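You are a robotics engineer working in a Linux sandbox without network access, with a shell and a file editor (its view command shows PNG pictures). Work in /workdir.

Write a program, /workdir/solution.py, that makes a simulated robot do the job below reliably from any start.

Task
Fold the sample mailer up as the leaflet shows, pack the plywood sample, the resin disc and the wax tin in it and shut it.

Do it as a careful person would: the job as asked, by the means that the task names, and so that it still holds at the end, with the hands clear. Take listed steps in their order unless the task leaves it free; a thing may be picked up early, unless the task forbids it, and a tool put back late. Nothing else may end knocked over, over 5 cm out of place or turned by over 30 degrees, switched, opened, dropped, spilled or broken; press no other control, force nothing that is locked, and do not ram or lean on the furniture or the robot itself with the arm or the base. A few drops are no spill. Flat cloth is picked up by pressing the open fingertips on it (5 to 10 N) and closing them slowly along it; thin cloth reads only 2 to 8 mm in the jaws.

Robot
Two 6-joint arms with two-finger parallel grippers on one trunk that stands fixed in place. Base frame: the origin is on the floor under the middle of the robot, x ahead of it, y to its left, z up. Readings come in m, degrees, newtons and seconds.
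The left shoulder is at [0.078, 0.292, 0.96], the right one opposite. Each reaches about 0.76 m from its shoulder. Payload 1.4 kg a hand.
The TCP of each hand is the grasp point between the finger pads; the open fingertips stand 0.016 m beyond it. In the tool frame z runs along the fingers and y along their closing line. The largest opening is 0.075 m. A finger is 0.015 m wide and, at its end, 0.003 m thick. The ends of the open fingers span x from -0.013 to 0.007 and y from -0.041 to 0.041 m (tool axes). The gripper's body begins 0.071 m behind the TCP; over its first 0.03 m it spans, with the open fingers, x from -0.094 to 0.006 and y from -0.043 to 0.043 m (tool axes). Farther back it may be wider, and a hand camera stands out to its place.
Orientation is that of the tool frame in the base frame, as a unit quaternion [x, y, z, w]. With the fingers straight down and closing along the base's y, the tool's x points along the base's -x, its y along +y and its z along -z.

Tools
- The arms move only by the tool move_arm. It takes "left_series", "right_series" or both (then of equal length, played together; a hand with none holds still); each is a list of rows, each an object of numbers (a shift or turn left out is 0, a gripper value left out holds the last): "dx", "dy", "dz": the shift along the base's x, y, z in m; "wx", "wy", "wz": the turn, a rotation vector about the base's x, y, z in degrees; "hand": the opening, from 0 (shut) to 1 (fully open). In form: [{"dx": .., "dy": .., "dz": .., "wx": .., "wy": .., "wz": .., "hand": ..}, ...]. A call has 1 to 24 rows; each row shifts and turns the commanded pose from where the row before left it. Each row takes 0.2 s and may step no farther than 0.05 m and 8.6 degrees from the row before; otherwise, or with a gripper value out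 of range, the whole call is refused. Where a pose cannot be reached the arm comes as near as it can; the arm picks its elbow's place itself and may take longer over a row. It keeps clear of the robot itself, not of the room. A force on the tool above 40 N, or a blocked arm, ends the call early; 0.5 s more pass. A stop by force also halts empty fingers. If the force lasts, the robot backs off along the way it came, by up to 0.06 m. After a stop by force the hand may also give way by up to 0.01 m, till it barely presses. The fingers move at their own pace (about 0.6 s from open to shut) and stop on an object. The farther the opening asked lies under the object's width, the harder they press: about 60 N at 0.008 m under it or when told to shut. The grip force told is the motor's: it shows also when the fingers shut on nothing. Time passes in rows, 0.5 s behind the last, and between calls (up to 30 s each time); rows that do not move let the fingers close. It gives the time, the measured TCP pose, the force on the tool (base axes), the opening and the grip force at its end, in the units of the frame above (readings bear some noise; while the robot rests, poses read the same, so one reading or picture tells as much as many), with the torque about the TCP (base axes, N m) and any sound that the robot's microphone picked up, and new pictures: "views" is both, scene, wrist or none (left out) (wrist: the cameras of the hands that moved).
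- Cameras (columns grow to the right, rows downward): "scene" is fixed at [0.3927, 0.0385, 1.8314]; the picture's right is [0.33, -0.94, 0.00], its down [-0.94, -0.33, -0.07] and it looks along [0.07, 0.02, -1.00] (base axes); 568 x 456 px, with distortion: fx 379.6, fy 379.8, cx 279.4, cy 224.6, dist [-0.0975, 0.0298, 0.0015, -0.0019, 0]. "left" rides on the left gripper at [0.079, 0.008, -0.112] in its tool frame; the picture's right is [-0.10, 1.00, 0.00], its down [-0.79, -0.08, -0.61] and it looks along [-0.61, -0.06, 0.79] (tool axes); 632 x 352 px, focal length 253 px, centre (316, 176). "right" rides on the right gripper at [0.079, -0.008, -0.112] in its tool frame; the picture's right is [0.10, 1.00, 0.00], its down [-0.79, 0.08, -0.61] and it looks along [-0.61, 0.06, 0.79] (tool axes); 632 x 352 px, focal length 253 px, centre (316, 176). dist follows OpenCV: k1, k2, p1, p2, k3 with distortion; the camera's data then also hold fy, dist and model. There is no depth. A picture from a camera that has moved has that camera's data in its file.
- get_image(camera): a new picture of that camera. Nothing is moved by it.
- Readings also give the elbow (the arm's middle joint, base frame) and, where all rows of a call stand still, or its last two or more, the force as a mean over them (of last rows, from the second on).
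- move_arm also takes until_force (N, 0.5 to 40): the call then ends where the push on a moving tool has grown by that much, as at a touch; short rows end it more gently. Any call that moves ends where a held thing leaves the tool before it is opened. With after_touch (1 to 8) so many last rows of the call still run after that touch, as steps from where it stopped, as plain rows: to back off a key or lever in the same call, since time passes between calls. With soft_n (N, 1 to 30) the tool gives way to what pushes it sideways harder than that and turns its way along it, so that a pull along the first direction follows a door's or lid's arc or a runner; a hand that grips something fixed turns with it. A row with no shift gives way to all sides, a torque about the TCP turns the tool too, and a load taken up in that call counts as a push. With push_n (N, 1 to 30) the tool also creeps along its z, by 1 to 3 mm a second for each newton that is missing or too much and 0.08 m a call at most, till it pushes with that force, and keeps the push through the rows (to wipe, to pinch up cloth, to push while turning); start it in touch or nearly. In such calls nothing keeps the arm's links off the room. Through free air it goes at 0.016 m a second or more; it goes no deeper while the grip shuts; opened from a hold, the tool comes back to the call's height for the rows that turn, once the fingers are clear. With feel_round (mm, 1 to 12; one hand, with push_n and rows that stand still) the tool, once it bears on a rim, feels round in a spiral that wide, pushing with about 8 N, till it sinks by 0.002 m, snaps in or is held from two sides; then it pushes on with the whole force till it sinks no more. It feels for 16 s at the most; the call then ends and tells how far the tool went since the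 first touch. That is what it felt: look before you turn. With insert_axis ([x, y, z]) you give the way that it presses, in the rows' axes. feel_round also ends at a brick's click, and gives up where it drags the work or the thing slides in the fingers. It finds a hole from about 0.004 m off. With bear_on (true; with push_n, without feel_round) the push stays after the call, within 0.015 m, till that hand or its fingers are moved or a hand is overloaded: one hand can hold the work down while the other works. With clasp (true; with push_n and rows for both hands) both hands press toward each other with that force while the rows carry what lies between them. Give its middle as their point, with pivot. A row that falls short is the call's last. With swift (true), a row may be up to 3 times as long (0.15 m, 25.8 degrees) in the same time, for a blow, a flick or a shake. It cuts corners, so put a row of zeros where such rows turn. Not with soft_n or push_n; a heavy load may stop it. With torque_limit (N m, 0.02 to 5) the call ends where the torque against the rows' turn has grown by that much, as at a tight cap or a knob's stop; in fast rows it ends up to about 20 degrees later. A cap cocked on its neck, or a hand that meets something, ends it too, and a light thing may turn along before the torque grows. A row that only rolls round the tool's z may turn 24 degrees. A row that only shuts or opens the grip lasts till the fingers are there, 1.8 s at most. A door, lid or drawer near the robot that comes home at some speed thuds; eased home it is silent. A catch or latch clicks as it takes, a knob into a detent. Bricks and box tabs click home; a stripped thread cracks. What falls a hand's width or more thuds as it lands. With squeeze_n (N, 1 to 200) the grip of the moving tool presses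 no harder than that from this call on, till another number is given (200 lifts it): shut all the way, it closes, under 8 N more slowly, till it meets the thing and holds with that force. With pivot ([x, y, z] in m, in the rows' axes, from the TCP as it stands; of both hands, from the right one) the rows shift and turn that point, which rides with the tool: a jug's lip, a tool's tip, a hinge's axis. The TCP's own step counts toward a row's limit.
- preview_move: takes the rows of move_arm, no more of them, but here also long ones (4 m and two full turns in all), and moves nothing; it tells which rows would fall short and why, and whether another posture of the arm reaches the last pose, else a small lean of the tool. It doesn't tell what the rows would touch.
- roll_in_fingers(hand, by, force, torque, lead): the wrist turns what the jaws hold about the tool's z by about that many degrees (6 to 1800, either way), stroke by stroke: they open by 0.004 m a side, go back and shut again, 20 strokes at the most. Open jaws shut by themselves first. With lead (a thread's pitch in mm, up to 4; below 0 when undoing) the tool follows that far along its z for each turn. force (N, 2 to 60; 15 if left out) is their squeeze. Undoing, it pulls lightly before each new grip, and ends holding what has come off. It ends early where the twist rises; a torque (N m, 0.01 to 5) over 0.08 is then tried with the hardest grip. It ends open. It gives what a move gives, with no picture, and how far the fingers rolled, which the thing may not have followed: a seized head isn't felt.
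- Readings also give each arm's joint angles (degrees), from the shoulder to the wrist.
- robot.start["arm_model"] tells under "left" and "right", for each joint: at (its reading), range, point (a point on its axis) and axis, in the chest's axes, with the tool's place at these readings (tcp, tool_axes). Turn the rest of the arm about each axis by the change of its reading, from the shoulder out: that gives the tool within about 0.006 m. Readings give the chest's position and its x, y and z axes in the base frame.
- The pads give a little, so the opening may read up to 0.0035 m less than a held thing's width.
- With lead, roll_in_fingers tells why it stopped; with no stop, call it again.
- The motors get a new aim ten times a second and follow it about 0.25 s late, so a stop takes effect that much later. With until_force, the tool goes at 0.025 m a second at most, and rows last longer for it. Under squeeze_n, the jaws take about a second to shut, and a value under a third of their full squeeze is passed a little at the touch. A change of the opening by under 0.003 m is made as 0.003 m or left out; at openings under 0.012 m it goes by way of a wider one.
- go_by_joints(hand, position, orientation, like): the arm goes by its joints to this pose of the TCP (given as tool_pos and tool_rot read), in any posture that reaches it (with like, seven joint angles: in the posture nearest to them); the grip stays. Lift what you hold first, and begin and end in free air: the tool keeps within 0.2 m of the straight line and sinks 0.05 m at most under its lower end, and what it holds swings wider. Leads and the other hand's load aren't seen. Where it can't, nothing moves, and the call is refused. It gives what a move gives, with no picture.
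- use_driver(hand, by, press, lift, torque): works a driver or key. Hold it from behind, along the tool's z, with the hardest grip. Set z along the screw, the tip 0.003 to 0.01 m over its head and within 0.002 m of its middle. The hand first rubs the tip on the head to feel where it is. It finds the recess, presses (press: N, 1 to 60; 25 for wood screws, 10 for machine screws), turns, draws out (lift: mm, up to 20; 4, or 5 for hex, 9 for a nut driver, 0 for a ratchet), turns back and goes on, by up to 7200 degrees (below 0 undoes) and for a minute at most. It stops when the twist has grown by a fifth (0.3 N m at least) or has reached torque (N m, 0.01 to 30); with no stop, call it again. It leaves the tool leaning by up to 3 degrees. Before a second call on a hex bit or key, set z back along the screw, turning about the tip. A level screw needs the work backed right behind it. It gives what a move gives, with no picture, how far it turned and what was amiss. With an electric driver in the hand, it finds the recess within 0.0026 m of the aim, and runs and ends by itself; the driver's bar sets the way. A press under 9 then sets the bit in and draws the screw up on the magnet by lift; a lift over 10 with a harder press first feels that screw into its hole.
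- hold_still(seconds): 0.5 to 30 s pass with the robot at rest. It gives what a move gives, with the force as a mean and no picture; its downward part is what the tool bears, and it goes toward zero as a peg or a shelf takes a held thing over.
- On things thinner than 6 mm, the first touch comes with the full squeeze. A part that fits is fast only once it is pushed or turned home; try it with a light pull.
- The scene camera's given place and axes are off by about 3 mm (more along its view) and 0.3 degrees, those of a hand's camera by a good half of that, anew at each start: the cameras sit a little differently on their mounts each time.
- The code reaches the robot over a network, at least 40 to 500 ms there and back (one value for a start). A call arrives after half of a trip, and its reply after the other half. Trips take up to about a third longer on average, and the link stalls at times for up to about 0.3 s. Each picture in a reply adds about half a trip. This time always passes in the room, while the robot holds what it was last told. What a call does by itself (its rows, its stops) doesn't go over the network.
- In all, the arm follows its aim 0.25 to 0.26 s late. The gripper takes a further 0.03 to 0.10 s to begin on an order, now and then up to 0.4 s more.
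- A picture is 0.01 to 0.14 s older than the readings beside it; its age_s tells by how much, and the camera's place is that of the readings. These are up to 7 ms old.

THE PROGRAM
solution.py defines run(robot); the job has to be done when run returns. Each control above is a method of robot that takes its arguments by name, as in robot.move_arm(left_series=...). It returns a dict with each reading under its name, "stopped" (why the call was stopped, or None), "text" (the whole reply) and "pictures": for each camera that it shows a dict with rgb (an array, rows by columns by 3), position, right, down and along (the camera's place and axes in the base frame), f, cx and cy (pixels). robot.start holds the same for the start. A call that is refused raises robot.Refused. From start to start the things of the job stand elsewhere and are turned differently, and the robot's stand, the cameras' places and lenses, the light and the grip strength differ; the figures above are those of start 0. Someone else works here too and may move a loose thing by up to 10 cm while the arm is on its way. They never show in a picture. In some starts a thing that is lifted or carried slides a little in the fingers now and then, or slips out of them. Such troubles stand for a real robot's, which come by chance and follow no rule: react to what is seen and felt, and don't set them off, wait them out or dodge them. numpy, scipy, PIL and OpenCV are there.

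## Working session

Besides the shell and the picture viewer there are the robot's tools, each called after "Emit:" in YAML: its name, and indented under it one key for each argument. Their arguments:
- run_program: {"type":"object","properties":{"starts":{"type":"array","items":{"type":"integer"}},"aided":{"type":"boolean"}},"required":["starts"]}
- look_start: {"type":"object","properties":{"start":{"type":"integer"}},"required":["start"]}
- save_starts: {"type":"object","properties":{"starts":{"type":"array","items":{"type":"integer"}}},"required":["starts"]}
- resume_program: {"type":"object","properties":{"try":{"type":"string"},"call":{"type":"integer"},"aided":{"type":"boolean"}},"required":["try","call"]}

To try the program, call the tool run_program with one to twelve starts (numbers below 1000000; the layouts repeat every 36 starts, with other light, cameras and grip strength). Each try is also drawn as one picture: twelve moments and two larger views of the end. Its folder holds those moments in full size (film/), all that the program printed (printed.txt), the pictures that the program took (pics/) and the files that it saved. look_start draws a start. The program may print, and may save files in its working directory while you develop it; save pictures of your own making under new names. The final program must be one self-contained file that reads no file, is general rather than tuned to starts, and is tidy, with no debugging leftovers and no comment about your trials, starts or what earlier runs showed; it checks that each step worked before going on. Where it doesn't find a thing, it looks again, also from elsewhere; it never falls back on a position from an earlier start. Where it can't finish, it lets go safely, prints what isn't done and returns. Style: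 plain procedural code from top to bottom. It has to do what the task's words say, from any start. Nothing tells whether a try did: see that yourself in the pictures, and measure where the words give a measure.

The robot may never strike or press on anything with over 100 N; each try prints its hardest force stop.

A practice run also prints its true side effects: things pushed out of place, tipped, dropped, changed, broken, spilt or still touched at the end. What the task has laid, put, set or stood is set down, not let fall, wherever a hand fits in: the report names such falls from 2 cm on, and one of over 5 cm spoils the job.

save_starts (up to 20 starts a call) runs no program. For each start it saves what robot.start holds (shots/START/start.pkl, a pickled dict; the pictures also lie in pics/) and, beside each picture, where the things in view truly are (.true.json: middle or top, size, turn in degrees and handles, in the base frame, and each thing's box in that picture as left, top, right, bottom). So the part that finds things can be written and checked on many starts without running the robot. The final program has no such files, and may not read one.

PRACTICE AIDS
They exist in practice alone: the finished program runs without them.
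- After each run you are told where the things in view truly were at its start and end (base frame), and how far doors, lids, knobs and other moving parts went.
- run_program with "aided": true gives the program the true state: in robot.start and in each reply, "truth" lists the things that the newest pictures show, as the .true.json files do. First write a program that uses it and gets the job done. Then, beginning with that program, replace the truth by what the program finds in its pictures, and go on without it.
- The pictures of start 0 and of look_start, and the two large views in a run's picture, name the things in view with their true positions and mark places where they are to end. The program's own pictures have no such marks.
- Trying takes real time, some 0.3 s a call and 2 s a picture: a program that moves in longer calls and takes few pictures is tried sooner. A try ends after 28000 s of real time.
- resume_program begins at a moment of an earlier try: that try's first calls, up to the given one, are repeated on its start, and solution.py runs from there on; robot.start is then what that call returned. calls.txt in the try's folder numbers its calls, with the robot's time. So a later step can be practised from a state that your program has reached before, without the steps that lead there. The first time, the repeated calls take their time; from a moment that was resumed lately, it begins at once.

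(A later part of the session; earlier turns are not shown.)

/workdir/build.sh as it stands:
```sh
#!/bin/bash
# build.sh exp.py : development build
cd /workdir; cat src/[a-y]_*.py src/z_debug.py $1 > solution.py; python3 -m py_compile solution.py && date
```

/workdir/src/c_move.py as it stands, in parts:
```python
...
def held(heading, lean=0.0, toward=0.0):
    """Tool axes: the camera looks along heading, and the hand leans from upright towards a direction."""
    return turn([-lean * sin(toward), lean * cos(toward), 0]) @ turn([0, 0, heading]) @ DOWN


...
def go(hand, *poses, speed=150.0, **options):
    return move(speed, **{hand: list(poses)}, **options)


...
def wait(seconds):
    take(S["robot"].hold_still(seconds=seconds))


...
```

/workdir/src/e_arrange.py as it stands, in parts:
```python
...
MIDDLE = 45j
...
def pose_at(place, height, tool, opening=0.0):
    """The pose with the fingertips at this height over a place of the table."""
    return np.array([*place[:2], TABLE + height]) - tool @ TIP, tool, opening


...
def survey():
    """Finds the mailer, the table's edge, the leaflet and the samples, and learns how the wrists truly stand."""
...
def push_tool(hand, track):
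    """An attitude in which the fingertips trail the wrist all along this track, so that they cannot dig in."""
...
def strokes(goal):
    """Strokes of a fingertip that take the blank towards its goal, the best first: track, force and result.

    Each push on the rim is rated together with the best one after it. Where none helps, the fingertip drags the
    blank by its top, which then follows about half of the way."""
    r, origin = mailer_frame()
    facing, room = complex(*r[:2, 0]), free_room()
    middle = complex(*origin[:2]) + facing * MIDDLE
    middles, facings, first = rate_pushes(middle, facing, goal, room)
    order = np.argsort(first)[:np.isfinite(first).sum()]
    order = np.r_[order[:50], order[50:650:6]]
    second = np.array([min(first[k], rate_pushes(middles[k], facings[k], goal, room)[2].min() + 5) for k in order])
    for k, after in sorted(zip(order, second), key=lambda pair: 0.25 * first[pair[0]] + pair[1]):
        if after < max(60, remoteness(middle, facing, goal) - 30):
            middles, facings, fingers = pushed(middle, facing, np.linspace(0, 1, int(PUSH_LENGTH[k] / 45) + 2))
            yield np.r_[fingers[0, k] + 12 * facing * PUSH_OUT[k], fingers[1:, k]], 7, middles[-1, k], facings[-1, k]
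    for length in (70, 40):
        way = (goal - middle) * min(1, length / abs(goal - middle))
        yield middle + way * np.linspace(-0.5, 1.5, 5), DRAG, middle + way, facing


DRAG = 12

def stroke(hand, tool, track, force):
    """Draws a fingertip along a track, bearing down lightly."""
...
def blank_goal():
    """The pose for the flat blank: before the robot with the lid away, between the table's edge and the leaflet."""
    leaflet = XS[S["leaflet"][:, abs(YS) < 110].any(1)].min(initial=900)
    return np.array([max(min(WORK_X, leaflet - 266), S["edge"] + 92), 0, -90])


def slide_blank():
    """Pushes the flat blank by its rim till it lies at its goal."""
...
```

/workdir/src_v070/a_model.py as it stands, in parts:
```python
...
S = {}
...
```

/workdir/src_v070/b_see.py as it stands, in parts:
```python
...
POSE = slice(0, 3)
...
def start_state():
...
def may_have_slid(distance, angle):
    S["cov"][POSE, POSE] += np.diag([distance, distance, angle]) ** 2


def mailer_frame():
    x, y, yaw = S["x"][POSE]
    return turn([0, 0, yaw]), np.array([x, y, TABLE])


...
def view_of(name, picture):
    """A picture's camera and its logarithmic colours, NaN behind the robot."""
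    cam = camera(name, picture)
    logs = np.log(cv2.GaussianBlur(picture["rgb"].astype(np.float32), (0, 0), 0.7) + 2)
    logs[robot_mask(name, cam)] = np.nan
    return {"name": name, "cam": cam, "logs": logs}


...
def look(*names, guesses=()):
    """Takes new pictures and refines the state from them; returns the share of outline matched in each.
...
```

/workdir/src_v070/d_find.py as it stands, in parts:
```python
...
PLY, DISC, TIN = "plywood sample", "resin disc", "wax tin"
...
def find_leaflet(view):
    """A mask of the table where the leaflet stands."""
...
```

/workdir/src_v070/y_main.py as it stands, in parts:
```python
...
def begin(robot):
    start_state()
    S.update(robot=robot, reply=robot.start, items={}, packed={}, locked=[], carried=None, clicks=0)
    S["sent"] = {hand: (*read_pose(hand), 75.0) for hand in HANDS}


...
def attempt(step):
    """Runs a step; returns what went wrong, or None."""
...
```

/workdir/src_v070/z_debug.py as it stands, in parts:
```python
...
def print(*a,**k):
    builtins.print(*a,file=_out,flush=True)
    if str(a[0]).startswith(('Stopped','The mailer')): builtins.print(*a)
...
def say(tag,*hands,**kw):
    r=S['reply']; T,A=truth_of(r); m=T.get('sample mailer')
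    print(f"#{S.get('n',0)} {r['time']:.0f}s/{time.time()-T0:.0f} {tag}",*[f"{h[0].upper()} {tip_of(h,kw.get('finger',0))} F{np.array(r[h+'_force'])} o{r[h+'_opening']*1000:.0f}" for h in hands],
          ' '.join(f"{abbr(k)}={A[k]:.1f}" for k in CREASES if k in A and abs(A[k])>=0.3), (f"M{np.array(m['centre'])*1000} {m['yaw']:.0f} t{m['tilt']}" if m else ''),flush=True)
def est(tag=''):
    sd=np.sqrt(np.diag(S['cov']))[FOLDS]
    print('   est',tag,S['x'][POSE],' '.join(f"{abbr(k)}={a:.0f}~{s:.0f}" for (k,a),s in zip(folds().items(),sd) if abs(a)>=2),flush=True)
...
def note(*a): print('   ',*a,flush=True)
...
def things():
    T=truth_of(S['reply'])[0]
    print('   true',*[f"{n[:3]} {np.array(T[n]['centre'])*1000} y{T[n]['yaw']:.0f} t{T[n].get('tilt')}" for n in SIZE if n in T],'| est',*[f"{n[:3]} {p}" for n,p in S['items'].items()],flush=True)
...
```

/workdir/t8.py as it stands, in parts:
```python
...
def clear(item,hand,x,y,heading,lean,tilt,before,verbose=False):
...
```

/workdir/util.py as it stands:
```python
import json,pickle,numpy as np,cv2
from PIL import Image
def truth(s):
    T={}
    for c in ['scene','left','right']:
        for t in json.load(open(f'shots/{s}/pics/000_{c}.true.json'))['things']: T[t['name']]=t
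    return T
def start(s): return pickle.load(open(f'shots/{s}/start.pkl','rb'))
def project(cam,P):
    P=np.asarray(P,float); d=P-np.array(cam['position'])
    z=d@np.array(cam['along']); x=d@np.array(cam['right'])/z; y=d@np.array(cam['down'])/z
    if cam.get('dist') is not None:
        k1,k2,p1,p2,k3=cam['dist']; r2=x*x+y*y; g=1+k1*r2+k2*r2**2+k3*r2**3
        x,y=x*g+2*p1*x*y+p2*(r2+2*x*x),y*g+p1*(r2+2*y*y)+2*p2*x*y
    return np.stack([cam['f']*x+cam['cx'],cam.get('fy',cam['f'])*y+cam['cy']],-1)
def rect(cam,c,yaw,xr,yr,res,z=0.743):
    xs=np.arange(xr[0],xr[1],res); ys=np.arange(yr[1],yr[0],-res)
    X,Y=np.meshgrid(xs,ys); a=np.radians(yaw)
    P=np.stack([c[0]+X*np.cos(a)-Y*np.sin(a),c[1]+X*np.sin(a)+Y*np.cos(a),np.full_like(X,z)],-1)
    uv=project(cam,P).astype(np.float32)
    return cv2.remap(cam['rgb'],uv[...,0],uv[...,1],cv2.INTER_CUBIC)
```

```bash
cd /workdir && cat src/g_pack.py src/h_shut.py src/y_main.py src/z_debug.py exp.py t5.py
```

```text
# ---------------------------------------------------------------- packing

PLACE_IN_BOX = {PLY: (53, 0), DISC: (-53, 19), TIN: (-7, -10)}
TRAIL = 3.0


def in_box(place):
    """A place on the table, with its yaw, in the mailer's frame."""
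    r, origin = mailer_frame()
    return np.array([*(r.T @ ([*place[:2], TABLE] - origin))[:2], wrap(2 * (place[2] - S["x"][POSE][2])) / 2])


def look_in_box(hand, items):
    """Looks into the box from its end, and notes where these items lie in it, as far as they are seen there."""
    travel(hand, at(hand, (50, -38, 110), held(180, 17, -90), 75), 110)
    may_have_slid(2, 1)
    look(hand)
    view = shoot(hand)
    for item in items:
        score, place = find_in_box(item, view)
        say(f'in box {item} {score:.2f} {in_box(place)}')
        if score > 0.45 and (abs(in_box(place)[:2]) < (80, 35)).all():
            S["packed"][item] = in_box(place)
    things()
    go(hand, at(hand, (190, -45, 110), held(130, 20, -45), 70))


def place_for(item):
    """The place in the box, near the usual one, where the item and the fingers keep clear of what lies there."""
    half = SIZE[item][0] / 2
    outline = np.vstack([footprint(item, 0), [[s * (half + 8), y] for s in (1, -1) for y in (-10, 8)]])
    others = [np.float32(footprint(other, yaw) + [x, y]) for other, (x, y, yaw) in S["packed"].items()]

    def merit(place):
        room = [-cv2.pointPolygonTest(other, tuple(point), True) for other in others for point in outline + place]
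        return min([5, *room]) - 0.04 * np.linalg.norm(place - np.array(PLACE_IN_BOX[item]))

    ys = [y for y in range(-13, 20) if SIZE[item][1] / 2 - 37 <= y <= 41 - SIZE[item][1] / 2]
    return max([PLACE_IN_BOX[item], *[(x, y) for x in range(-55, 56, 2) for y in ys[::2]]], key=merit)


def slide_in_fingers(item):
    """How far ahead of the fingertips the item sits. The disc is seen too nearly edge on for that."""
    hand = HAND_FOR[item]
    if item == DISC:
        return 0.0
    tip = true_arm(hand)[0] + true_arm(hand)[1] @ TIP
    score, place = find_item(item, shoot(hand), tip, 24, tip_height(hand) - S["grasp height"])
    ahead = (in_box(place) - in_box(tip))[1]
    say(f'in hand {item} {score:.2f} {ahead:.1f}', hand)
    return ahead if score > 0.4 and abs(ahead) > 5 else 0.0


def put_in(item):
    """Carries the item in the hand into the box and sets it down there; False if that does not work out."""
    hand, lean, low = HAND_FOR[item], PACKING_LEAN[item], S["grasp height"]
    beside, tool, _ = at(hand, (300, -18, 0), tilted(0, lean))
    carry(item, beside + tool @ TIP, tool)
    go(hand, at(hand, (185, -18, low + 29), tilted(0, lean)))
    may_have_slid(2, 1)
    look(hand)
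    ahead = slide_in_fingers(item)
    things()
    if not holds(item) or abs(ahead) > 14:
        return False
    x, y = np.array(place_for(item)) * [-SIDE[hand], 1] - [TRAIL, ahead]
    tool = tilted(-np.sign(x) * np.interp(abs(x), [30, 50], [0, 11]), lean)
    go(hand, at(hand, (160, -18, low + 79), tool), at(hand, (x, -12, low + 79), tool))
    for shift in (0, 4, -4, 7):
        go(hand, at(hand, (x + shift, y, low + 69), tool))
        if not holds(item):
            return False
        follow(hand, [at(hand, (x + shift, y, low + z), tool) for z in (49, 29, 17, 9)], speed=70)
        say(f'lowered at {x + shift:.0f} {y:.0f}', hand)
        if tip_of(hand)[2] < low + 14:
            break
    else:
        go(hand, at(hand, (x, y, low + 69), tool), at(hand, (x, -12, low + 79), tool),
           at(hand, (185, -18, low + 79), tool))
        return False
    release(item, 6)
    say('released', hand)
    (x, y, _), opening = tip_of(hand), aimed(hand)[2]
    go(hand, at(hand, (x, y, 45), tool, opening), at(hand, (x, y - 4, 90), tool, opening), speed=90)
    go(hand, at(hand, (max(x, 30), -35, 110), tilted(0, 25), opening))
    return True


def pack(item):
    hand = HAND_FOR[item]
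    for _ in range(6):
        if pick(item, [PACKING_LEAN[item]]) is None:
            park(item)
            continue
        if not put_in(item) and holds(item):
            beside, tool, _ = at(hand, (300, -18, 0), tilted(0, PACKING_LEAN[item]))
            if set_down(item, [*(beside + tool @ TIP)[:2], S["x"][POSE][2]], tool):
                continue
        go(hand, (*aimed(hand)[:2], SIZE[item][0] + 6), squeeze_n=200)
        S["carried"] = None
        look_in_box(hand, [*S["packed"], item])
        if item in S["packed"]:
            del S["items"][item]
            go(hand, aside(hand), speed=250)
            return
        search_items([item])
    raise Trouble(f"the {item} cannot be packed")


# ---------------------------------------------------------------- shutting

SHUT_HEIGHT = 63.0


def fold_wing(hand):
    """Sweeps a wing forward with one finger, till the jaws can pinch it against the lid."""
    tool = held(180, 55, 0)
    r, shift = panel_frames(folds())["lid"]
    _, lid, z = r @ [0, 151, CARD / 2] + shift

    def front_pad(x, y):
        return at(hand, (x, lid + y, z), tool, max(0, 14 - y), 1)

    go(hand, at(hand, (175, 20, 130), held(160, 50, 0)), at(hand, (160, lid + 30, z), held(165, 55, 0)),
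       front_pad(124, 30))
    say('behind', hand, finger=1)
    follow(hand, [front_pad(*place) for place in ((124, -5), (122, -20), (114, -31), (101, -37), (86, -39), (70, -36),
                                                  (60, -28))])
    go(hand, at(hand, (58, lid - 4, z), tool, 42))
    go(hand, at(hand, (58, lid - 4, z), tool, 13))
    wait(3)
    say('pinched', hand)
    go(hand, at(hand, (58, lid - 4, z), tool, 42))
    go(hand, front_pad(66, -36), front_pad(110, -40), at(hand, (165, 0, 130), held(160, 50, 0), 54),
       at(hand, (190, -50, 115), held(130, 20, 0), 54))
    expect({hand + " wing": 94}, 8)
    expect({"lid": folds()["lid"]}, 5)


def on_lid(panel, y, lid, flap, x=0.0, depth=0.0):
    """Where a point of the lid or the flap is at these angles; depth counts from the outer face inward."""
    r, shift = panel_frames({"back": np.interp(lid, [-6, 0, 9], [85, 89, 91]), "lid": lid, "flap": flap})[panel]
    return r @ [x, y, depth] + shift


def bend_flap(hand):
    """Grips the flap by its corner and turns it forward, while the lid is kept from coming along."""
    def grip(lid, flap, opening=0.0, out=0.0):
        tip = on_lid("flap", 219 + 0.5 * out, lid, flap, 58 + 0.87 * out, CARD / 2)
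        return at(hand, tip, turn([lid + flap - 2, 0, 0]) @ held(180, 58, 0), opening)

    lid, flap = folds()["lid"], folds()["flap"]
    go(hand, at(hand, (150, 20, 190), held(165, 50, 0), 40), grip(lid, flap, 40, 50), grip(lid, flap, 40))
    go(hand, grip(lid, flap))
    say('flap gripped', hand)
    follow(hand, [grip(*angles) for angles in ((-3, 20), (-7, 42), (-11, 62), (-14, 82)) if angles[1] > flap])
    wait(3)
    say('flap bent', hand)
    go(hand, grip(-12, 64), grip(-4, 48))
    go(hand, grip(-4, 48, 24))
    go(hand, grip(-4, 48, 24, 60))
    expect({"lid": -3, "flap": 47}, 6)


def over_lid(pitch):
    return turn([pitch, 0, 0]) @ held(180, 10, 0)


def on_top(hand, lid, pitch, opening):
    """The pose with the rear finger on the lid, at this angle of the lid."""
    return at(hand, on_lid("lid", 166, lid, 90, 22), over_lid(pitch), opening, -1)


def tuck_flap(hand):
    """Pinches the flap's crease, and brings the lid down with the flap led in behind the front wall."""
    def pinch(lid, flap, pitch, slack, gap=0.0):
        spot = np.interp(lid, [62, 70], [35, 26])
        opening = min(52, spot * sin(flap) / cos(lid - pitch) + 2 + slack) if flap > 90 else 52
        return at(hand, on_lid("flap", 194.3 + spot, lid, flap, 22, -gap), over_lid(pitch), opening, 1)

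    for _ in range(3):
        before, above = S["x"][POSE].copy(), shifted(pinch(folds()["lid"], folds()["flap"], 14, 0, 14), [0, 0, 22])
        go(hand, at(hand, (120, 60, 215), held(170, 35, -45), 52), above)
        may_have_slid(2, 1)
        look("scene", *HANDS)
        say('above flap'); est()
        if abs(S["x"][POSE] - before).max() < 10:
            break
    lid, flap = folds()["lid"], folds()["flap"]
    go(hand, pinch(lid, flap, 14, 0, 14))
    follow(hand, [pinch(*values) for values in (
        (lid, flap, 12, 0), (4, 62, 10, 0), (8, 82, 8, 0), (10, 100, 6, 12), (11, 114, 5, 7), (13, 126, 5, 0),
        (24, 126, 12, 0), (35, 126, 19, 0), (45, 126, 25, 0), (54, 126, 30, 0), (62, 124, 33, 0),
        (70, 118, 25, 0))], speed=80)
    go(hand, on_top(hand, 78, 15, 35), speed=80)
    say('in', hand)


def press_lid(hand):
    """Presses the lid down; True if it goes right home."""
    go(hand, on_top(hand, 82, 0, 50), on_top(hand, 88, 0, 50), speed=60)
    say('down', hand)
    for force in (15, 26):
        press(hand, force, 4)
        height = tip_of(hand, -1)[2]
        say('pressed', hand, finger=-1)
        if height < SHUT_HEIGHT:
            break
    wait(3)
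    let_go(hand, 50)
    return height < SHUT_HEIGHT


def fold_wings_and_flap():
    beside = ((165, -40, 130), held(160, 30, 0), 30)
    for holder, worker in (HANDS[::-1], HANDS):
        stand_by(left=beside, right=beside)
        grip_front(holder)
        may_have_slid(4, 1.5)
        look(worker)
        for _ in range(3):
            fold_wing(worker)
            if check(worker + " wing", worker) > 85:
                break
        else:
            raise Trouble(f"the {worker} wing does not stay in")
        free_front(holder)
    for _ in range(3):
        stand_by(left=beside, right=beside)
        grip_front("left")
        bend_flap("right")
        free_front("left")
        go("left", at("left", (190, -40, 130), held(150, 30, 0), 60))
        if check("flap", *HANDS, slid=4) > 32:
            return
    raise Trouble("the flap does not stay bent")


def shut_box():
    for _ in range(3):
        if folds()["lid"] < 62:
            tuck_flap("right")
        else:
            travel("right", shifted(on_top("right", 82, 0, 50), [0, 0, 45]), 130)
        home = press_lid("right")
        expect({"lid": 91, "flap": 88} if home else {"lid": 73, "flap": 102}, 4)
        expect({"back": 91}, 1)
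        move(200, **{hand: way_to(hand, at(hand, (190, -20, 130), held(160, 30, 0), 60), 130) for hand in HANDS})
        may_have_slid(6, 3)
        shares = look("scene", *HANDS,
                      guesses=[{"lid": lid, "flap": flap} for lid in range(0, 81, 10) for flap in (45, 75)])
        say(f'shut {np.array(shares) * 100}'); est()
        if shares[0] < 0.5:
            raise Trouble("the mailer does not look as it should")
        if home and folds()["lid"] > 82 and min(shares) > 0.8:
            return
    raise Trouble("the lid does not stay shut")


# ---------------------------------------------------------------- the job

def begin(robot):
    start_state()
    S.update(robot=robot, reply=robot.start, items={}, packed={}, locked=[], carried=None, clicks=0)
    S["sent"] = {hand: (*read_pose(hand), 75.0) for hand in HANDS}


def arrange():
    survey()
    note('edge', S['edge']); say('surveyed'); est(); things()
    for item in sorted(SIZE, key=lambda item: S["items"][item][0]):
        if abs(S["items"][item][1]) < 350:
            park(item)
    slide_blank()
    say('placed'); est(); things()


def pack_all():
    for item in SIZE:
        if item not in S["packed"]:
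            pack(item)


def withdraw():
    """Lets go of whatever the hands hold, and takes them out of the way."""
    wait(0.5)
    S["sent"] = {hand: (*read_pose(hand), S["sent"][hand][2]) for hand in HANDS}
    item = S["carried"]
    if item and holds(item):
        hand, place = HAND_FOR[item], S["items"][item]
        heading, lean = grasp_for(item, place, (PACKING_LEAN[item], 15, 0)) or (0, 0)
        tool = held(heading, lean, heading + 180)
        travel(hand, pose_at(place, 40, tool), 90)
        set_down(item, place, tool)
    for hand in HANDS:
        go(hand, (*aimed(hand)[:2], max(30, aimed(hand)[2])), squeeze_n=200)
        travel(hand, aside(hand), 130)


STAGES = [("laying out the blank", arrange),
          ("creasing the front and back walls", lambda: lift_walls("right", "left")),
          ("standing them up", lambda: stand_walls("right", "left")),
          ("folding in the left ears", lambda: fold_ears("left")),
          ("folding in the right ears", lambda: fold_ears("right")),
          ("locking the side walls", lock_sides),
          ("packing the samples", pack_all),
          ("folding the wings and the flap", fold_wings_and_flap),
          ("shutting the lid", shut_box)]


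def attempt(step):
    """Runs a step; returns what went wrong, or None."""
    try:
        step()
    except (Trouble, S["robot"].Refused) as error:
        note('TROUBLE', error)
        return str(error)
    return None


def run(robot):
    begin(robot)
    for k, (_, stage) in enumerate(STAGES):
        note('== stage', k)
        trouble = attempt(stage)
        if trouble:
            attempt(withdraw)
            trouble = attempt(stage)
        if trouble:
            attempt(withdraw)
            print(f"Stopped because {trouble}. Not done: {'; '.join(name for name, _ in STAGES[k:])}.")
            return
        checkpoint()
    attempt(withdraw)
    print("The mailer is folded, packed and shut.")
# ==== development only
import pickle, copy, time, os
np.set_printoptions(precision=1, suppress=True, linewidth=220)
LOG=[]; MOVES=[]; T0=time.time()
import builtins, traceback
_out=open('debug.txt','w')
def print(*a,**k):
    builtins.print(*a,file=_out,flush=True)
    if str(a[0]).startswith(('Stopped','The mailer')): builtins.print(*a)
SHORT={'front wall':'front','back wall':'back','lid':'lid','tuck flap':'flap'}
for _h in HANDS:
    SHORT.update({_h+' '+a:_h+' '+b for a,b in (('front ear','front ear'),('back ear','back ear'),('lid wing','wing'),('outer wall','outer'),('wall top','top'),('inner wall','inner'))})
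def abbr(n): return ''.join(w[0] for w in n.split()).upper() if ' ' in n else n
def truth_of(r):
    T={k:t for k,(n,t) in S.get('T',{}).items() if n>S['n']-3}
    T.update({t['name']:t for t in (r.get('truth') or []) if t['name'] not in T or S.get('last',0)>=S['T'][t['name']][0]})
    return T,{SHORT[k[14:]]:t['now'] for k,t in T.items() if k[14:] in SHORT}
def say(tag,*hands,**kw):
    r=S['reply']; T,A=truth_of(r); m=T.get('sample mailer')
    print(f"#{S.get('n',0)} {r['time']:.0f}s/{time.time()-T0:.0f} {tag}",*[f"{h[0].upper()} {tip_of(h,kw.get('finger',0))} F{np.array(r[h+'_force'])} o{r[h+'_opening']*1000:.0f}" for h in hands],
          ' '.join(f"{abbr(k)}={A[k]:.1f}" for k in CREASES if k in A and abs(A[k])>=0.3), (f"M{np.array(m['centre'])*1000} {m['yaw']:.0f} t{m['tilt']}" if m else ''),flush=True)
def est(tag=''):
    sd=np.sqrt(np.diag(S['cov']))[FOLDS]
    print('   est',tag,S['x'][POSE],' '.join(f"{abbr(k)}={a:.0f}~{s:.0f}" for (k,a),s in zip(folds().items(),sd) if abs(a)>=2),flush=True)
_take=take
def take(reply):
    S['n']=S['last']=S.get('n',0)+1
    extra=[x for x in reply['text'].split('\n') if x and not x.startswith(('left_','right_','time','chest','stops so far')) and 'joints allow' not in x]
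    if any('as much as was asked' in x for x in extra): pass
    elif extra or reply['stopped']: print('   !!',S['n'],[x[:260] for x in extra] or reply['stopped'],flush=True)
    MOVES.append((S['n'],copy.deepcopy(S['sent']),{k:v for k,v in reply.items() if k!='pictures'},S['x'].copy()))
    return _take(reply)
_use=use_picture
def use_picture(name,picture):
    before=(S['x'].copy(),S['cov'].copy(),dict(S['grey']))
    share=_use(name,picture)
    LOG.append(dict(n=S['n'],name=name,picture=picture,reply={k:v for k,v in S['reply'].items() if k!='pictures'},before=before,x=S['x'].copy(),share=share))
    if share<0.7: print('   pic',S['n'],name,round(share,2))
    return share
def note(*a): print('   ',*a,flush=True)
def merge(r):
    """keeps the newest truth of each thing"""
    if r.get('truth'):
        for t in r['truth']: S.setdefault('T',{})[t['name']]=(S['n'],t)
def photo(name):
    r=S['robot'].get_image(camera=name); S['n']=S.get('n',0)+1; merge(r)
    if 'click' in r['text']: print('   !! click in picture'); S['clicks']+=r['text'].count('click')
    return r['pictures'][name]
def shoot(name):
    picture=photo(name)
    LOG.append(dict(n=S['n'],name=name,picture=picture,reply={k:v for k,v in S['reply'].items() if k!='pictures'},x=S['x'].copy(),shot=True,grey=dict(S['grey'])))
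    return view_of(name,picture)
def things():
    T=truth_of(S['reply'])[0]
    print('   true',*[f"{n[:3]} {np.array(T[n]['centre'])*1000} y{T[n]['yaw']:.0f} t{T[n].get('tilt')}" for n in SIZE if n in T],'| est',*[f"{n[:3]} {p}" for n,p in S['items'].items()],flush=True)
def checkpoint():
    pickle.dump({k:v for k,v in S.items() if k!='robot'},open(f"state_{S['n']}.pkl",'wb')); print('   checkpoint',S['n'],flush=True)
def restore(robot,path):
    S.update(pickle.load(open(path,'rb'))); S['robot']=robot; S['reply']=dict(S['reply'],**{k:v for k,v in robot.start.items() if k!='pictures'}) if 'left_tool_pos' in robot.start else S['reply']
def aided_start(robot):
    start_state(); S.update(robot=robot,reply=robot.start,pictures={},n=0)
    S['sent']={h:(*read_pose(h),75.0) for h in HANDS}
    m=truth_of(robot.start)[0]['sample mailer']
    for j,v in enumerate([m['centre'][0]*1000,m['centre'][1]*1000,m['yaw']]): reset(j,v,0.6)
def snap(*names):
    for n in names: photo(n)
_run=run
def run(robot):
    try: experiment(robot)
    except Exception: print('Stopped by',traceback.format_exc()[-900:])
    finally: pickle.dump(LOG,open('log.pkl','wb')); pickle.dump(MOVES,open('moves.pkl','wb'))
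def sync():
    """aided: take mailer pose and folds from the truth"""
    T,A=truth_of(S['reply']); m=T.get('sample mailer')
    if m:
        for j,v in enumerate([m['centre'][0]*1000,m['centre'][1]*1000,m['yaw']]): reset(j,v,0.6)
    expect(A,0.5)
def rewind(robot,run,state,n):
    """state of an earlier checkpoint, with the commands and estimate of call n of that run"""
    restore(robot,f'/workdir/runs/{state}')
    m=[m for m in pickle.load(open(f'/workdir/runs/{run}/moves.pkl','rb')) if m[0]<=n][-1]
    S['sent'],S['x'],S['n']=m[1],m[3],n
    if 'left_tool_pos' not in robot.start or robot.start['time']==0: S['reply']=m[2]
def tab(hand,tag):
    A=truth_of(S['reply'])[1]; o,t,i=[A.get(hand+' '+k,np.nan) for k in('outer','top','inner')]; r=S['reply']
    print(f"#{S['n']} {tag} fr={A.get('front',np.nan):.1f} bk={A.get('back',np.nan):.1f} O={o:.1f} T={t:.1f} I={i:.1f} tab x={98.2+58*cos(o)+6.9*cos(o+t)+59.2*cos(o+t+i):.2f} z={1.3+58*sin(o)+6.9*sin(o+t)+59.2*sin(o+t+i):.2f} open {r[hand+'_opening']*1000:.1f} grip {r[hand+'_grip_force']:.0f} F{np.array(r[hand+'_force'])} tip {tip_of(hand)}",flush=True)
def full(hand,tag,cams=('scene','left','right')):
    A={}
    for c in cams: snap(c); A.update(truth_of(S['reply'])[1])
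    o,t,i=[A.get(hand+' '+k,np.nan) for k in('outer','top','inner')]; r=S['reply']
    print(f"#{S['n']} {tag} O={o:.1f} T={t:.1f} I={i:.1f} x={98.2+58*cos(o)+6.9*cos(o+t)+59.2*cos(o+t+i):.1f} fr={A.get('front',np.nan):.1f} bk={A.get('back',np.nan):.1f}",*[f"| {h[0]} {tip_of(h)} F{np.array(r[h+'_force'])} o{r[h+'_opening']*1000:.1f} g{r[h+'_grip_force']:.0f}" for h in (hand,OTHER[hand])],flush=True)


def experiment(robot):
    _run(robot)
# offline: parking feasibility and push planning on all layouts
exec(open('dev.py').read())
import warnings; warnings.simplefilter('ignore')
rng=np.random.default_rng(0)
for s in map(int,sys.argv[1:]) if sys.argv[1:] else range(36):
    st=util.start(s); TT=util.truth(s); S.clear(); start_state(); S.update(reply=st); t0=time.time()
    v=view_of('scene',st['pictures']['scene']); S['edge']={0:305,16:180,3:180,27:180,35:358}.get(s) or find_table_edge([v]); S['leaflet']=find_leaflet(v)
    c,yaw=true_pose(TT); S['x'][POSE]=[*c*1000,yaw]
    S['items']={n:np.array([*np.array(TT[n]['centre'][:2])*1000,TT[n]['yaw']]) for n in SIZE}
    txt=f"{s} edge {S['edge']:.0f} "
    for n,x in zip(SIZE,(0,110,0)):
        g=grasp_for(n,S['items'][n],(PACKING_LEAN[n],15,0,30,40,-15,-28)); txt+=f"{n[:3]} {g and (round(g[0]),g[1])} "
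    for n,x in zip(SIZE,(0,110,0)):
        if abs(S['items'][n][1])<350: S['items'][n]=np.array([max(S['edge']+65,380)+x,410*SIDE[HAND_FOR[n]],90])
    goal=np.array([max(min(WORK_X,XS[S['leaflet'][:,abs(YS)<110].any(1)].min(initial=900)-266),S['edge']+92),0,-90]); txt+=f'goal {goal[0]:.0f}'; seq=''
    for k in range(24):
        off=S['x'][POSE]-goal
        if abs(off[0])<9 and abs(off[1])<20 and abs(wrap(off[2]))<3: break
        for track,force,middle,facing in strokes(complex(*goal[:2])-1j*MIDDLE):
            hand="left" if track.mean().imag>0 else "right"
            if push_tool(hand,track) is not None: break
        else: seq+=' STUCK'; break
        e=middle-facing*MIDDLE; end=(e.real,e.imag,np.angle(facing,deg=True)); track=np.c_[track.real,track.imag]; hand=hand if force==7 else 'D'
        d=np.array(end)-S['x'][POSE]; d[2]=wrap(d[2]); L=np.linalg.norm(np.diff(track,axis=0),axis=1).sum()
        seq+=f" {hand[0]}{L:.0f}"
        S['x'][POSE]=np.array(end)+rng.normal(size=3)*[2+L*.04,2+L*.04,.7+L*.015]
    print(txt,'yaw',round(yaw),'n',k,seq,S['x'][POSE]-goal,f'{time.time()-t0:.0f}s',flush=True)
```

```bash
cd /workdir && cat dev.py && cat mock.py && time python3 t5.py 35 35 35 35 35 35 35 35
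```

```text
import glob,pickle,sys,os,time
from PIL import Image
exec(''.join(open(f).read() for f in sorted(glob.glob('/workdir/src/[a-y]_*.py'))))
np.set_printoptions(precision=1,suppress=True,linewidth=220)
from mont import mont
import util
from fit0 import true_pose
def overlay(name,pic,k=1):
    cam=camera(name,pic); im=pic['rgb'].copy(); m=robot_mask(name,cam); im[m]=im[m]*0.7+np.array([0,0,50])
    im=cv2.resize(im,None,fx=k,fy=k,interpolation=cv2.INTER_CUBIC)
    for u in outline(cam)[1]: cv2.circle(im,tuple(np.round((u+.5)*k-.5).astype(int)),1,(0,255,255),-1)
    return im
# mock.py [x y yaw] : runs solution.py on a kinematic robot; tells reach, chest, table, hand-hand and (with -p) panel gaps
import sys,os,pickle,numpy as np,traceback
args=[a for a in sys.argv[1:] if not a.startswith('-') or a[1].isdigit()]; PAN='-p' in sys.argv; VERB='-v' in sys.argv
pose=[float(a) for a in args[:3]] if args else [393,75,-89]
os.makedirs('/tmp/mock',exist_ok=True); os.chdir('/tmp/mock')
exec(open('/workdir/solution.py').read())
import builtins; print=builtins.print
_c=open('/workdir/chk.py').read(); exec(_c[_c.index('from scipy.spatial'):_c.index('def place(')])
class Mock:
    class Refused(Exception): pass
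    def __init__(s):
        s.start=pickle.load(open('/workdir/shots/15/start.pkl','rb')); s.t=0; s.n=0; s.f=dict(left=0,right=0)
        s.start['truth']=[dict(name='sample mailer',centre=[pose[0]/1000,pose[1]/1000,.741],yaw=pose[2],tilt=0)]
        s.p={h:[np.array(s.start[h+'_tool_pos'])*1000,Rotation.from_quat(s.start[h+'_tool_rot']).as_matrix(),75.] for h in HANDS}
    def reply(s,stopped=None):
        r=dict(s.start,time=s.t,stopped=stopped,text='',pictures={})
        for h,(p,t,o) in s.p.items():
            low=min((p+t@(TIP+[0,f*o/2,0]))[2] for f in(1,-1))-TABLE; s.f[h]=max(0,2-low)*5; p=p+[0,0,max(0,2-low)]
            r.update({h+'_force':[0,0,s.f[h]],h+'_tool_pos':p/1000,h+'_tool_rot':Rotation.from_matrix(t).as_quat(),h+'_opening':o/1000,h+'_joint angles':np.insert(inverse(h,p,t),2,0)})
        return r
    def move_arm(s,**k):
        ser={h:k[h+'_series'] for h in HANDS if h+'_series' in k}; n=max(map(len,ser.values())); assert 1<=n<=24
        s.t+=.6; worst={}; stop=None
        def note(key,v,lim):
            if v<lim: worst[key]=min(worst.get(key,99),round(v))
        for i in range(n):
            s.t+=.2
            for h,rows in ser.items():
                r=rows[i]; d=np.array([r.get(a,0) for a in('dx','dy','dz')])*1000; w=np.array([r.get(a,0) for a in('wx','wy','wz')],float)
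                assert np.linalg.norm(d)<=50.01 and np.linalg.norm(w)<=8.6,(d,w)
                P=s.p[h]; P[0]=P[0]+d; P[1]=turn(w)@P[1]; P[2]=r.get('hand',P[2]/75)*75
                low=min((P[0]+P[1]@(TIP+[0,f*P[2]/2,0]))[2] for f in(1,-1))-TABLE
                if 'until_force' in k and low<0: P[0][2]-=low; stop='touch'
                if 'push_n' in k and low<15: P[0][2]-=low-3
                q=inverse(h,P[0],P[1]); m=np.minimum(q-RANGE[:,0],RANGE[:,1]-q); note(f'{h[0]} j{m.argmin()+1}',m.min(),10)
                if not QUIET and (i%2==0 or i==n-1):
                    c=chest_gap(h,P); note(f'{h[0]} chest {c[1]}',c[0],32); c=table_gap(h,P); note(f'{h[0]} table {c[1]}',c[0],12)
                    if PAN:
                        for kk,v in panel_gaps(h,P,{**folds(),**LIVE},4).items(): note(f'{h[0]} {kk}',v,4)
            if not QUIET and (i%2==0 or i==n-1):
                if apart(balls('left',s.p['left']),balls('right',s.p['right']))<45:
                    g=hands_gap(s.p['left'],s.p['right']); note(f'hands {g[1]}-{g[2]}',g[0],28)
            if stop: break
        for key in [k for k,v in worst.items() if k.endswith('/finger') and v>=-1 and any(w in k for w in ('bottom',))]: del worst[key]
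        if worst and not QUIET:
            st=[f"{f.name}:{f.lineno}" for f in traceback.extract_stack() if f.filename=='<string>' and f.name not in('move','go','run','<lambda>','follow','travel','hold','let_go')][-2:]
            for kk,v in worst.items(): WARN.setdefault(st[0].split(':')[0]+'>'+st[-1] if len(st)>1 and not st[-1].startswith('press') else st[0],{}).setdefault(kk,[]).append(v)
        return s.reply(stop)
    def hold_still(s,seconds): s.t+=seconds; return s.reply()
    def get_image(s,camera): s.t+=.3; return dict(s.reply(),pictures=s.start['pictures'])
LIVE={}; QUIET=False; WARN={}
_against=against; _expect=expect; _follow=follow; FOLLOWING=[0]
def against(hand,panel,spot,angles,*a,**k):
    if FOLLOWING[0]: LIVE.clear(); LIVE.update({n.replace('right',hand):v for n,v in angles.items()})
    return _against(hand,panel,spot,angles,*a,**k)
def follow(*a,**k):
    FOLLOWING[0]=1; r=_follow(*a,**k); FOLLOWING[0]=0; LIVE.clear(); return r
def use_picture(name,picture): return 1.0
coverage=lambda p,g:np.zeros(len(g))
shoot=lambda name:None
things=tab=lambda *a:None
def find_item(item,view,near=None,reach=0,level=0): return 0.9,(S['items'].get(item,np.zeros(3)) if level<10 else np.array([*near[:2],S['x'][2]]))
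holds=lambda item:True
def find_in_box(item,view): return 0.9,np.array([*(mailer_frame()[1]+mailer_frame()[0]@[*PLACE_IN_BOX[item],0])[:2],S['x'][2]])
if not VERB: say=est=lambda *a,**k:None
checkpoint=lambda:None
_press=press
def press(hand,*a,**k):
    if tip_of(hand)[2]<30: _press(hand,*a,**k)
    return True
_free_edge=free_edge
def free_edge(*a):
    p=_free_edge(*a); p[2]=max(p[2],21); return p
_take2=take
def take(reply):
    S["clicks"]+=1; return _take2(reply)
m=Mock(); begin(m); S['x'][POSE]=pose; S['edge']=([int(a[2:]) for a in sys.argv if a.startswith('-e')]+[210])[0]; S['leaflet']=np.zeros((len(XS),len(YS)),np.uint8)
S['items']={PLY:np.array([380,-410,90.]),DISC:np.array([280,-410,90.]),TIN:np.array([300,410,90.])}
for h in HANDS: m.p[h]=list(aside(h)); S['sent'][h]=aside(h)
S['reply']=m.reply()
sel=[int(c) for a in sys.argv if a.startswith('-s') for c in a[2:]]
_ma=m.move_arm
for k,(_,stage) in enumerate(STAGES+[(0,withdraw)]):
    if k==0: continue
    QUIET=bool(sel) and k not in sel
    if not QUIET: print('stage',k)
    stage()
    for w,d in WARN.items(): print('  ',w,{kk:min(v) for kk,v in d.items()})
    WARN.clear()
    if sel and k>=max(sel): break
print('mock ok, sim time',round(m.t))
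35 edge 358 ply None res (72, 39) wax (-41, 25) goal 450 yaw 110 n 8  l242 l242 l106 r37 l187 r140 l77 l37 [ 8.  -7.1 -0.2] 7s
35 edge 358 ply None res (72, 39) wax (-41, 25) goal 450 yaw 110 n 7  l242 l242 l106 r77 l141 r141 r35 [ 7.7  9.1 -0. ] 5s
35 edge 358 ply None res (72, 39) wax (-41, 25) goal 450 yaw 110 n 4  l242 l242 l242 r105 [ -2.9 -12.3   1.2] 3s
35 edge 358 ply None res (72, 39) wax (-41, 25) goal 450 yaw 110 n 7  l242 l242 l106 l187 r105 l76 r37 [-8.9 -1.4  1.5] 6s
35 edge 358 ply None res (72, 39) wax (-41, 25) goal 450 yaw 110 n 6  l242 l242 l106 r77 l140 r140 [-2.9 15.2  2. ] 6s
35 edge 358 ply None res (72, 39) wax (-41, 25) goal 450 yaw 110 n 9  l242 l242 r77 l106 l142 l54 r140 r54 l52 [ 2.7  8.3 -0.3] 5s
35 edge 358 ply None res (72, 39) wax (-41, 25) goal 450 yaw 110 n 7  l242 r242 l187 l106 r140 l54 r36 [ 0.5  7.6 -0.2] 7s
35 edge 358 ply None res (72, 39) wax (-41, 25) goal 450 yaw 110 n 8  l242 r242 r77 l187 l142 r107 l53 r24 [-6.4  1.1 -0.9] 6s
real	0m45.610s
user	0m36.049s
sys	0m5.936s
```

View /workdir/runs/070_start71/film.png

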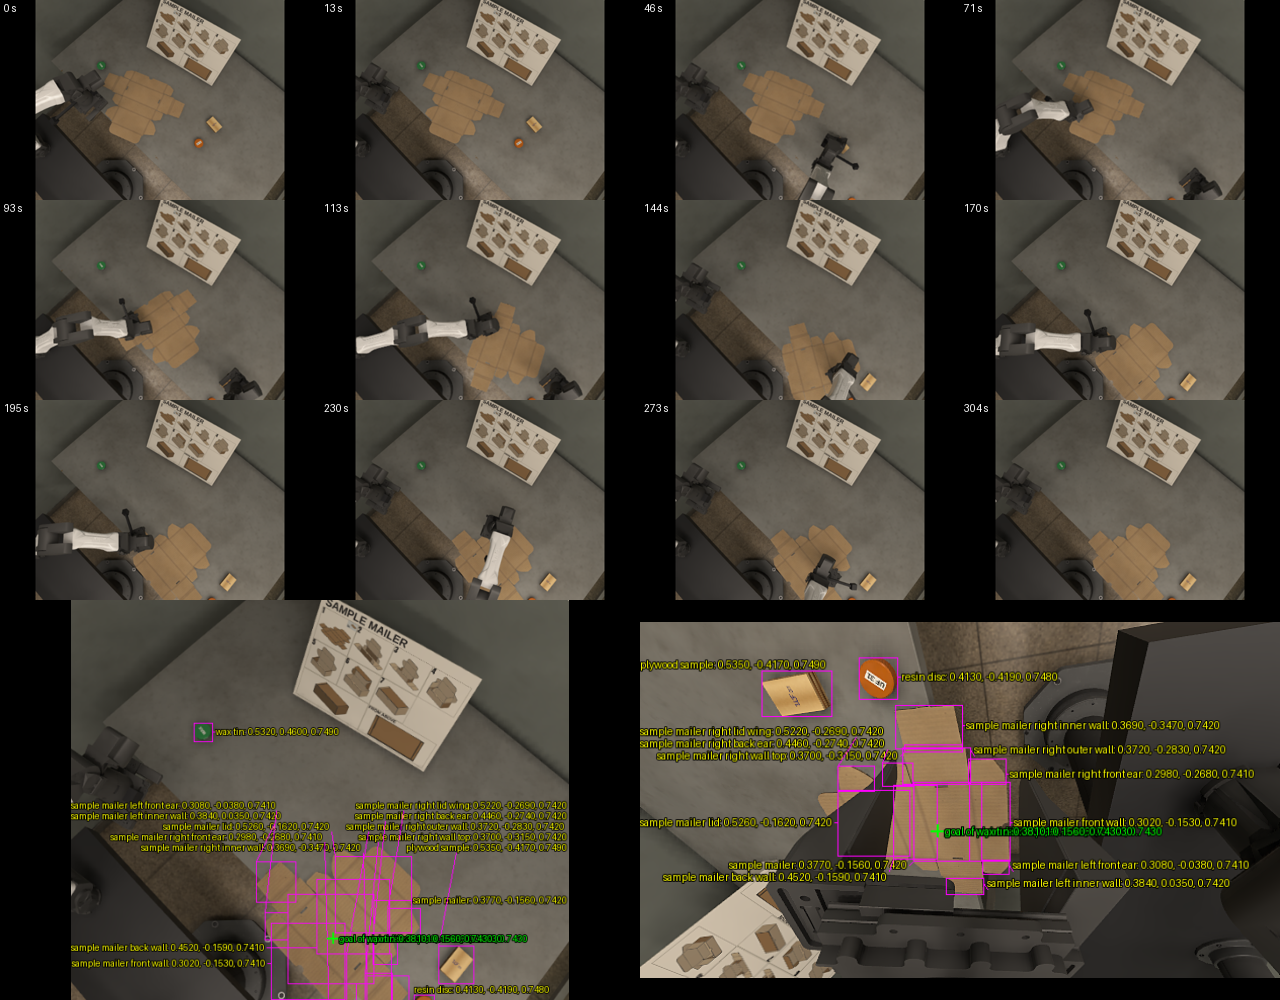

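```bash
cd /workdir && cut -c1-220 runs/070_start71/debug.txt | head -80; ls runs/070_start71; cat exp2.py | head -30
```

```text
    == stage 0
    edge 360.0
#19 15s/27 surveyed  M[571. 182. 741.] 110 t0
   est  [577.1 183.4 110.1] 
   true ply [ 702. -190.  749.] y-7 t0 res [ 579. -193.  748.] y-15 t0 wax [532. 460. 749.] y81 t0 | est ply [ 693. -207.  -74.] res [ 586. -190.    0.] wax [537. 461.   0.]
#21 19s/31 see resin disc 0.78 [ 587. -186.    0.] was [ 586. -190.    0.] grasp 72 31  M[571. 182. 741.] 110 t0
#25 25s/38 lifted resin disc at 7.6 R [-348.   114.3   36. ] F[ 5.2  1.  -1.2] o43  M[571. 182. 741.] 110 t0
#35 37s/53 parked resin disc [ 425. -410.   90.] R [-505.6  345.3   58.8] F[-1.4  1.7 -2.4] o64  M[571. 182. 741.] 110 t0
#37 40s/57 see plywood sample 0.86 [ 702. -186.   -8.] was [ 693. -207.  -74.] grasp 16 40  M[571. 182. 741.] 110 t0
#42 50s/68 see plywood sample 0.87 [ 586.8 -203.    -6. ] was [ 583.8 -207.    -8. ] grasp 82 31  M[571. 182. 741.] 110 t0
#46 56s/74 lifted plywood sample at 8.5 R [-366.2  124.1   36.4] F[ 4.1 -0.7 -2.6] o45  M[571. 182. 741.] 110 t0
#56 68s/89 parked plywood sample [ 545. -410.   90.] R [-546.2  232.9   58.8] F[ 2.5 -0.5 -3. ] o66  M[571. 182. 741.] 110 t0
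#69 81s/112 left planned [583.4 106.  157.3] est [580.   92.7 152.3]  M[577.  89. 742.] 152 t0
#83 97s/135 left planned [ 500.8  -18.  -164.1] est [ 500.3  -28.4 -175.6]  M[498. -33. 742.] -176 t0
#92 107s/150 left planned [ 482.9 -113.  -152. ] est [ 492.1 -105.8 -157.2]  M[ 490. -110.  742.] -157 t0
#105 121s/170 left planned [ 401.8 -154.4 -122.4] est [ 404.5 -164.8 -127.7]  M[ 401. -169.  742.] -128 t0
#116 136s/186 right planned [ 391.9 -160.6 -119.5] est [ 394.4 -155.8 -121.5]  M[ 389. -163.  742.] -122 t0
#127 148s/201 right planned [ 414.6 -145.9 -108.2] est [ 422.2 -149.1 -108.5]  M[ 416. -156.  742.] -109 t0
#138 162s/219 left planned [ 401.7 -150.   -95.9] est [ 398.  -151.4  -95.9]  M[ 392. -157.  742.] -97 t0
#147 170s/229 left planned [ 394.2 -152.   -93.6] est [ 394.9 -152.2  -94.1]  M[ 389. -158.  742.] -95 t0
#157 182s/243 right planned [ 388.8 -142.7  -95.6] est [ 390.6 -143.3  -96.3]  M[ 384. -150.  742.] -97 t0
#167 195s/258 left planned [ 386.8 -143.9  -94. ] est [ 387.5 -143.9  -94.6]  M[ 381. -150.  742.] -95 t0
#175 202s/268 left planned [ 385.5 -150.9  -92.5] est [ 387.3 -146.9  -94.2]  M[ 381. -153.  742.] -95 t0
#189 218s/286 right planned [ 389.2 -154.2  -96.1] est [ 388.5 -150.7  -94.9] LBE=0.3 M[ 380. -160.  742.] -96 t0
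#201 229s/299 right planned [ 390.2 -158.   -96.8] est [ 388.4 -155.3  -95.4]  M[ 379. -165.  742.] -96 t0
    TROUBLE the hands cannot get at the blank
   pic 214 right 0.63
    edge 360.0
#225 251s/332 surveyed  M[ 379. -165.  742.] -96 t0
   est  [ 388.8 -156.4  -95.1] 
   true ply [ 535. -417.  749.] y-90 t0 res [ 413. -419.  748.] y-43 t0 wax [532. 460. 749.] y81 t0 | est ply [ 549. -403.  -89.] res [ 429. -408.    0.] wax [531. 470.   0.]
   pic 237 right 0.67
#237 263s/347 right planned [ 391.7 -153.4  -92.6] est [ 391.5 -154.5  -93.6]  M[ 381. -164.  742.] -95 t0
#247 273s/359 right planned [ 385.4 -145.1  -95.1] est [ 386.5 -147.3  -95.3]  M[ 377. -157.  742.] -96 t0
#258 284s/372 right planned [ 389.4 -144.3  -92.9] est [ 390.3 -146.   -93. ]  M[ 380. -155.  742.] -94 t0
#268 296s/386 left planned [ 386.6 -146.8  -90.6] est [ 386.7 -146.6  -91.1]  M[ 377. -156.  742.] -92 t0
    TROUBLE the hands cannot get at the blank
Stopped because the hands cannot get at the blank. Not done: laying out the blank; creasing the front and back walls; standing them up; folding in the left ears; folding in the right ears; locking the side walls; packing
calls.txt
debug.txt
film
film.png
log.pkl
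moves.pkl
pics
printed.txt
solution.py


def experiment(robot):
    begin(robot)
    go('right', shifted(aimed('right'), [0, 0, 130]))
    go('right', pose_at((420, -300), 200, held(-40, 25, 140)))
    snap('right', 'scene'); things()
```

```bash
cd /workdir && python3 - <<'E'
import re
p='src/e_arrange.py'; s=open(p).read()
old=s[s.index("    for length in (70, 40):"):s.index("DRAG = 12")]
new='''    for length, start in [(length, start) for length in (70, 45, 25) for start in (-0.5, -1, -1.5)]:
        way = (goal - middle) * min(1, length / abs(goal - middle))
        track = middle + way * np.linspace(start, start + 2, 5)
        if track.real.min() > S["edge"] + 25:
            yield track, DRAG, middle + way, facing


'''
s=s.replace(old,new); open(p,'w').write(s)
E
cat > t16.py <<'E'
exec(open('dev.py').read())
import warnings; warnings.simplefilter('ignore')
st=util.start(35); S.clear(); start_state(); S.update(reply=st)
v=view_of('scene',st['pictures']['scene']); S['edge']=358; S['leaflet']=find_leaflet(v)
S['items']={PLY:np.array([545,-410,90.]),DISC:np.array([425,-410,90.]),TIN:np.array([532,460,0.])}
goal=blank_goal()
for x in (380,400,420,435):
  for y in (-150,-80,0,80,150):
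    row=''
    for yaw in (-105,-90,-75):
        S['x'][POSE]=x,y,yaw
        for track,force,middle,facing in strokes(complex(*goal[:2])-1j*MIDDLE):
            hand="left" if track.mean().imag>0 else "right"
            if push_tool(hand,track) is not None: row+=f" {'D' if force>7 else hand[0]}{abs(np.diff(track)).sum():4.0f}"; break
        else: row+=' STUCK'
    print(x,y,row,flush=True)
E
python3 t16.py
```

```text
380 -150  r  54 D 140 D 140
380 -80  r  37 r 186 r 142
380 0  D  50 r 106 l  53
380 80  l 187 l 186 l 106
380 150  l 242 l 241 l 106
400 -150  r  54 D 140 r 107
400 -80  l  24 r 142 r 142
400 0  l  53 r 106 r  53
400 80  l 142 l 141 l  76
400 150  l 242 l 186 l 107
420 -150  r 142 r  54 r  54
420 -80  r 140 r 107 r 142
420 0  r 105 r  54 l 106
420 80  l 142 l 107 l 141
420 150  l 187 l 141 l 142
435 -150  r 107 r  54 r 107
435 -80  r 106 r  76 r 107
435 0  r  76 r  37 l  76
435 80  l 107 l  76 r  54
435 150  l 141 l 141 l 142
```

```bash
cd /workdir && sed -n 198,212p runs/070_start71/calls.txt | cut -c1-150; cat > exp2.py <<'E'


def experiment(robot):
    begin(robot)
    wait(0.5)
    attempt(withdraw)
    survey()
    say('surveyed'); est(); things()
    go('right', pose_at((400, -330), 120, held(0)))
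    for hand, force in (('right', 12), ('right', 20)):
        r, origin = mailer_frame()
        middle = complex(*origin[:2]) + complex(*r[:2, 0]) * MIDDLE
        way = 30 + 40j
        track = middle + way * np.linspace(-0.5, 1.5, 5)
        tool = push_tool(hand, track)
        note('tool', tool is not None, track)
        stroke(hand, tool, track, force)
        may_have_slid(25, 10)
        look('scene', hand)
        say('dragged'); est()
    slide_blank()
    say('placed'); est(); things()
E
./build.sh exp2.py
```

```text
198 228.1 s move_arm
199 229.4 s move_arm
200 229.5 s get_image
201 229.8 s get_image
202 231.1 s hold_still
203 232.0 s move_arm
204 233.5 s move_arm
205 234.6 s move_arm
206 238.3 s move_arm
207 239.7 s move_arm
208 239.9 s get_image
209 240.1 s get_image
210 240.4 s get_image
211 240.9 s get_image
212 242.9 s move_arm
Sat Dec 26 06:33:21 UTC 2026
```

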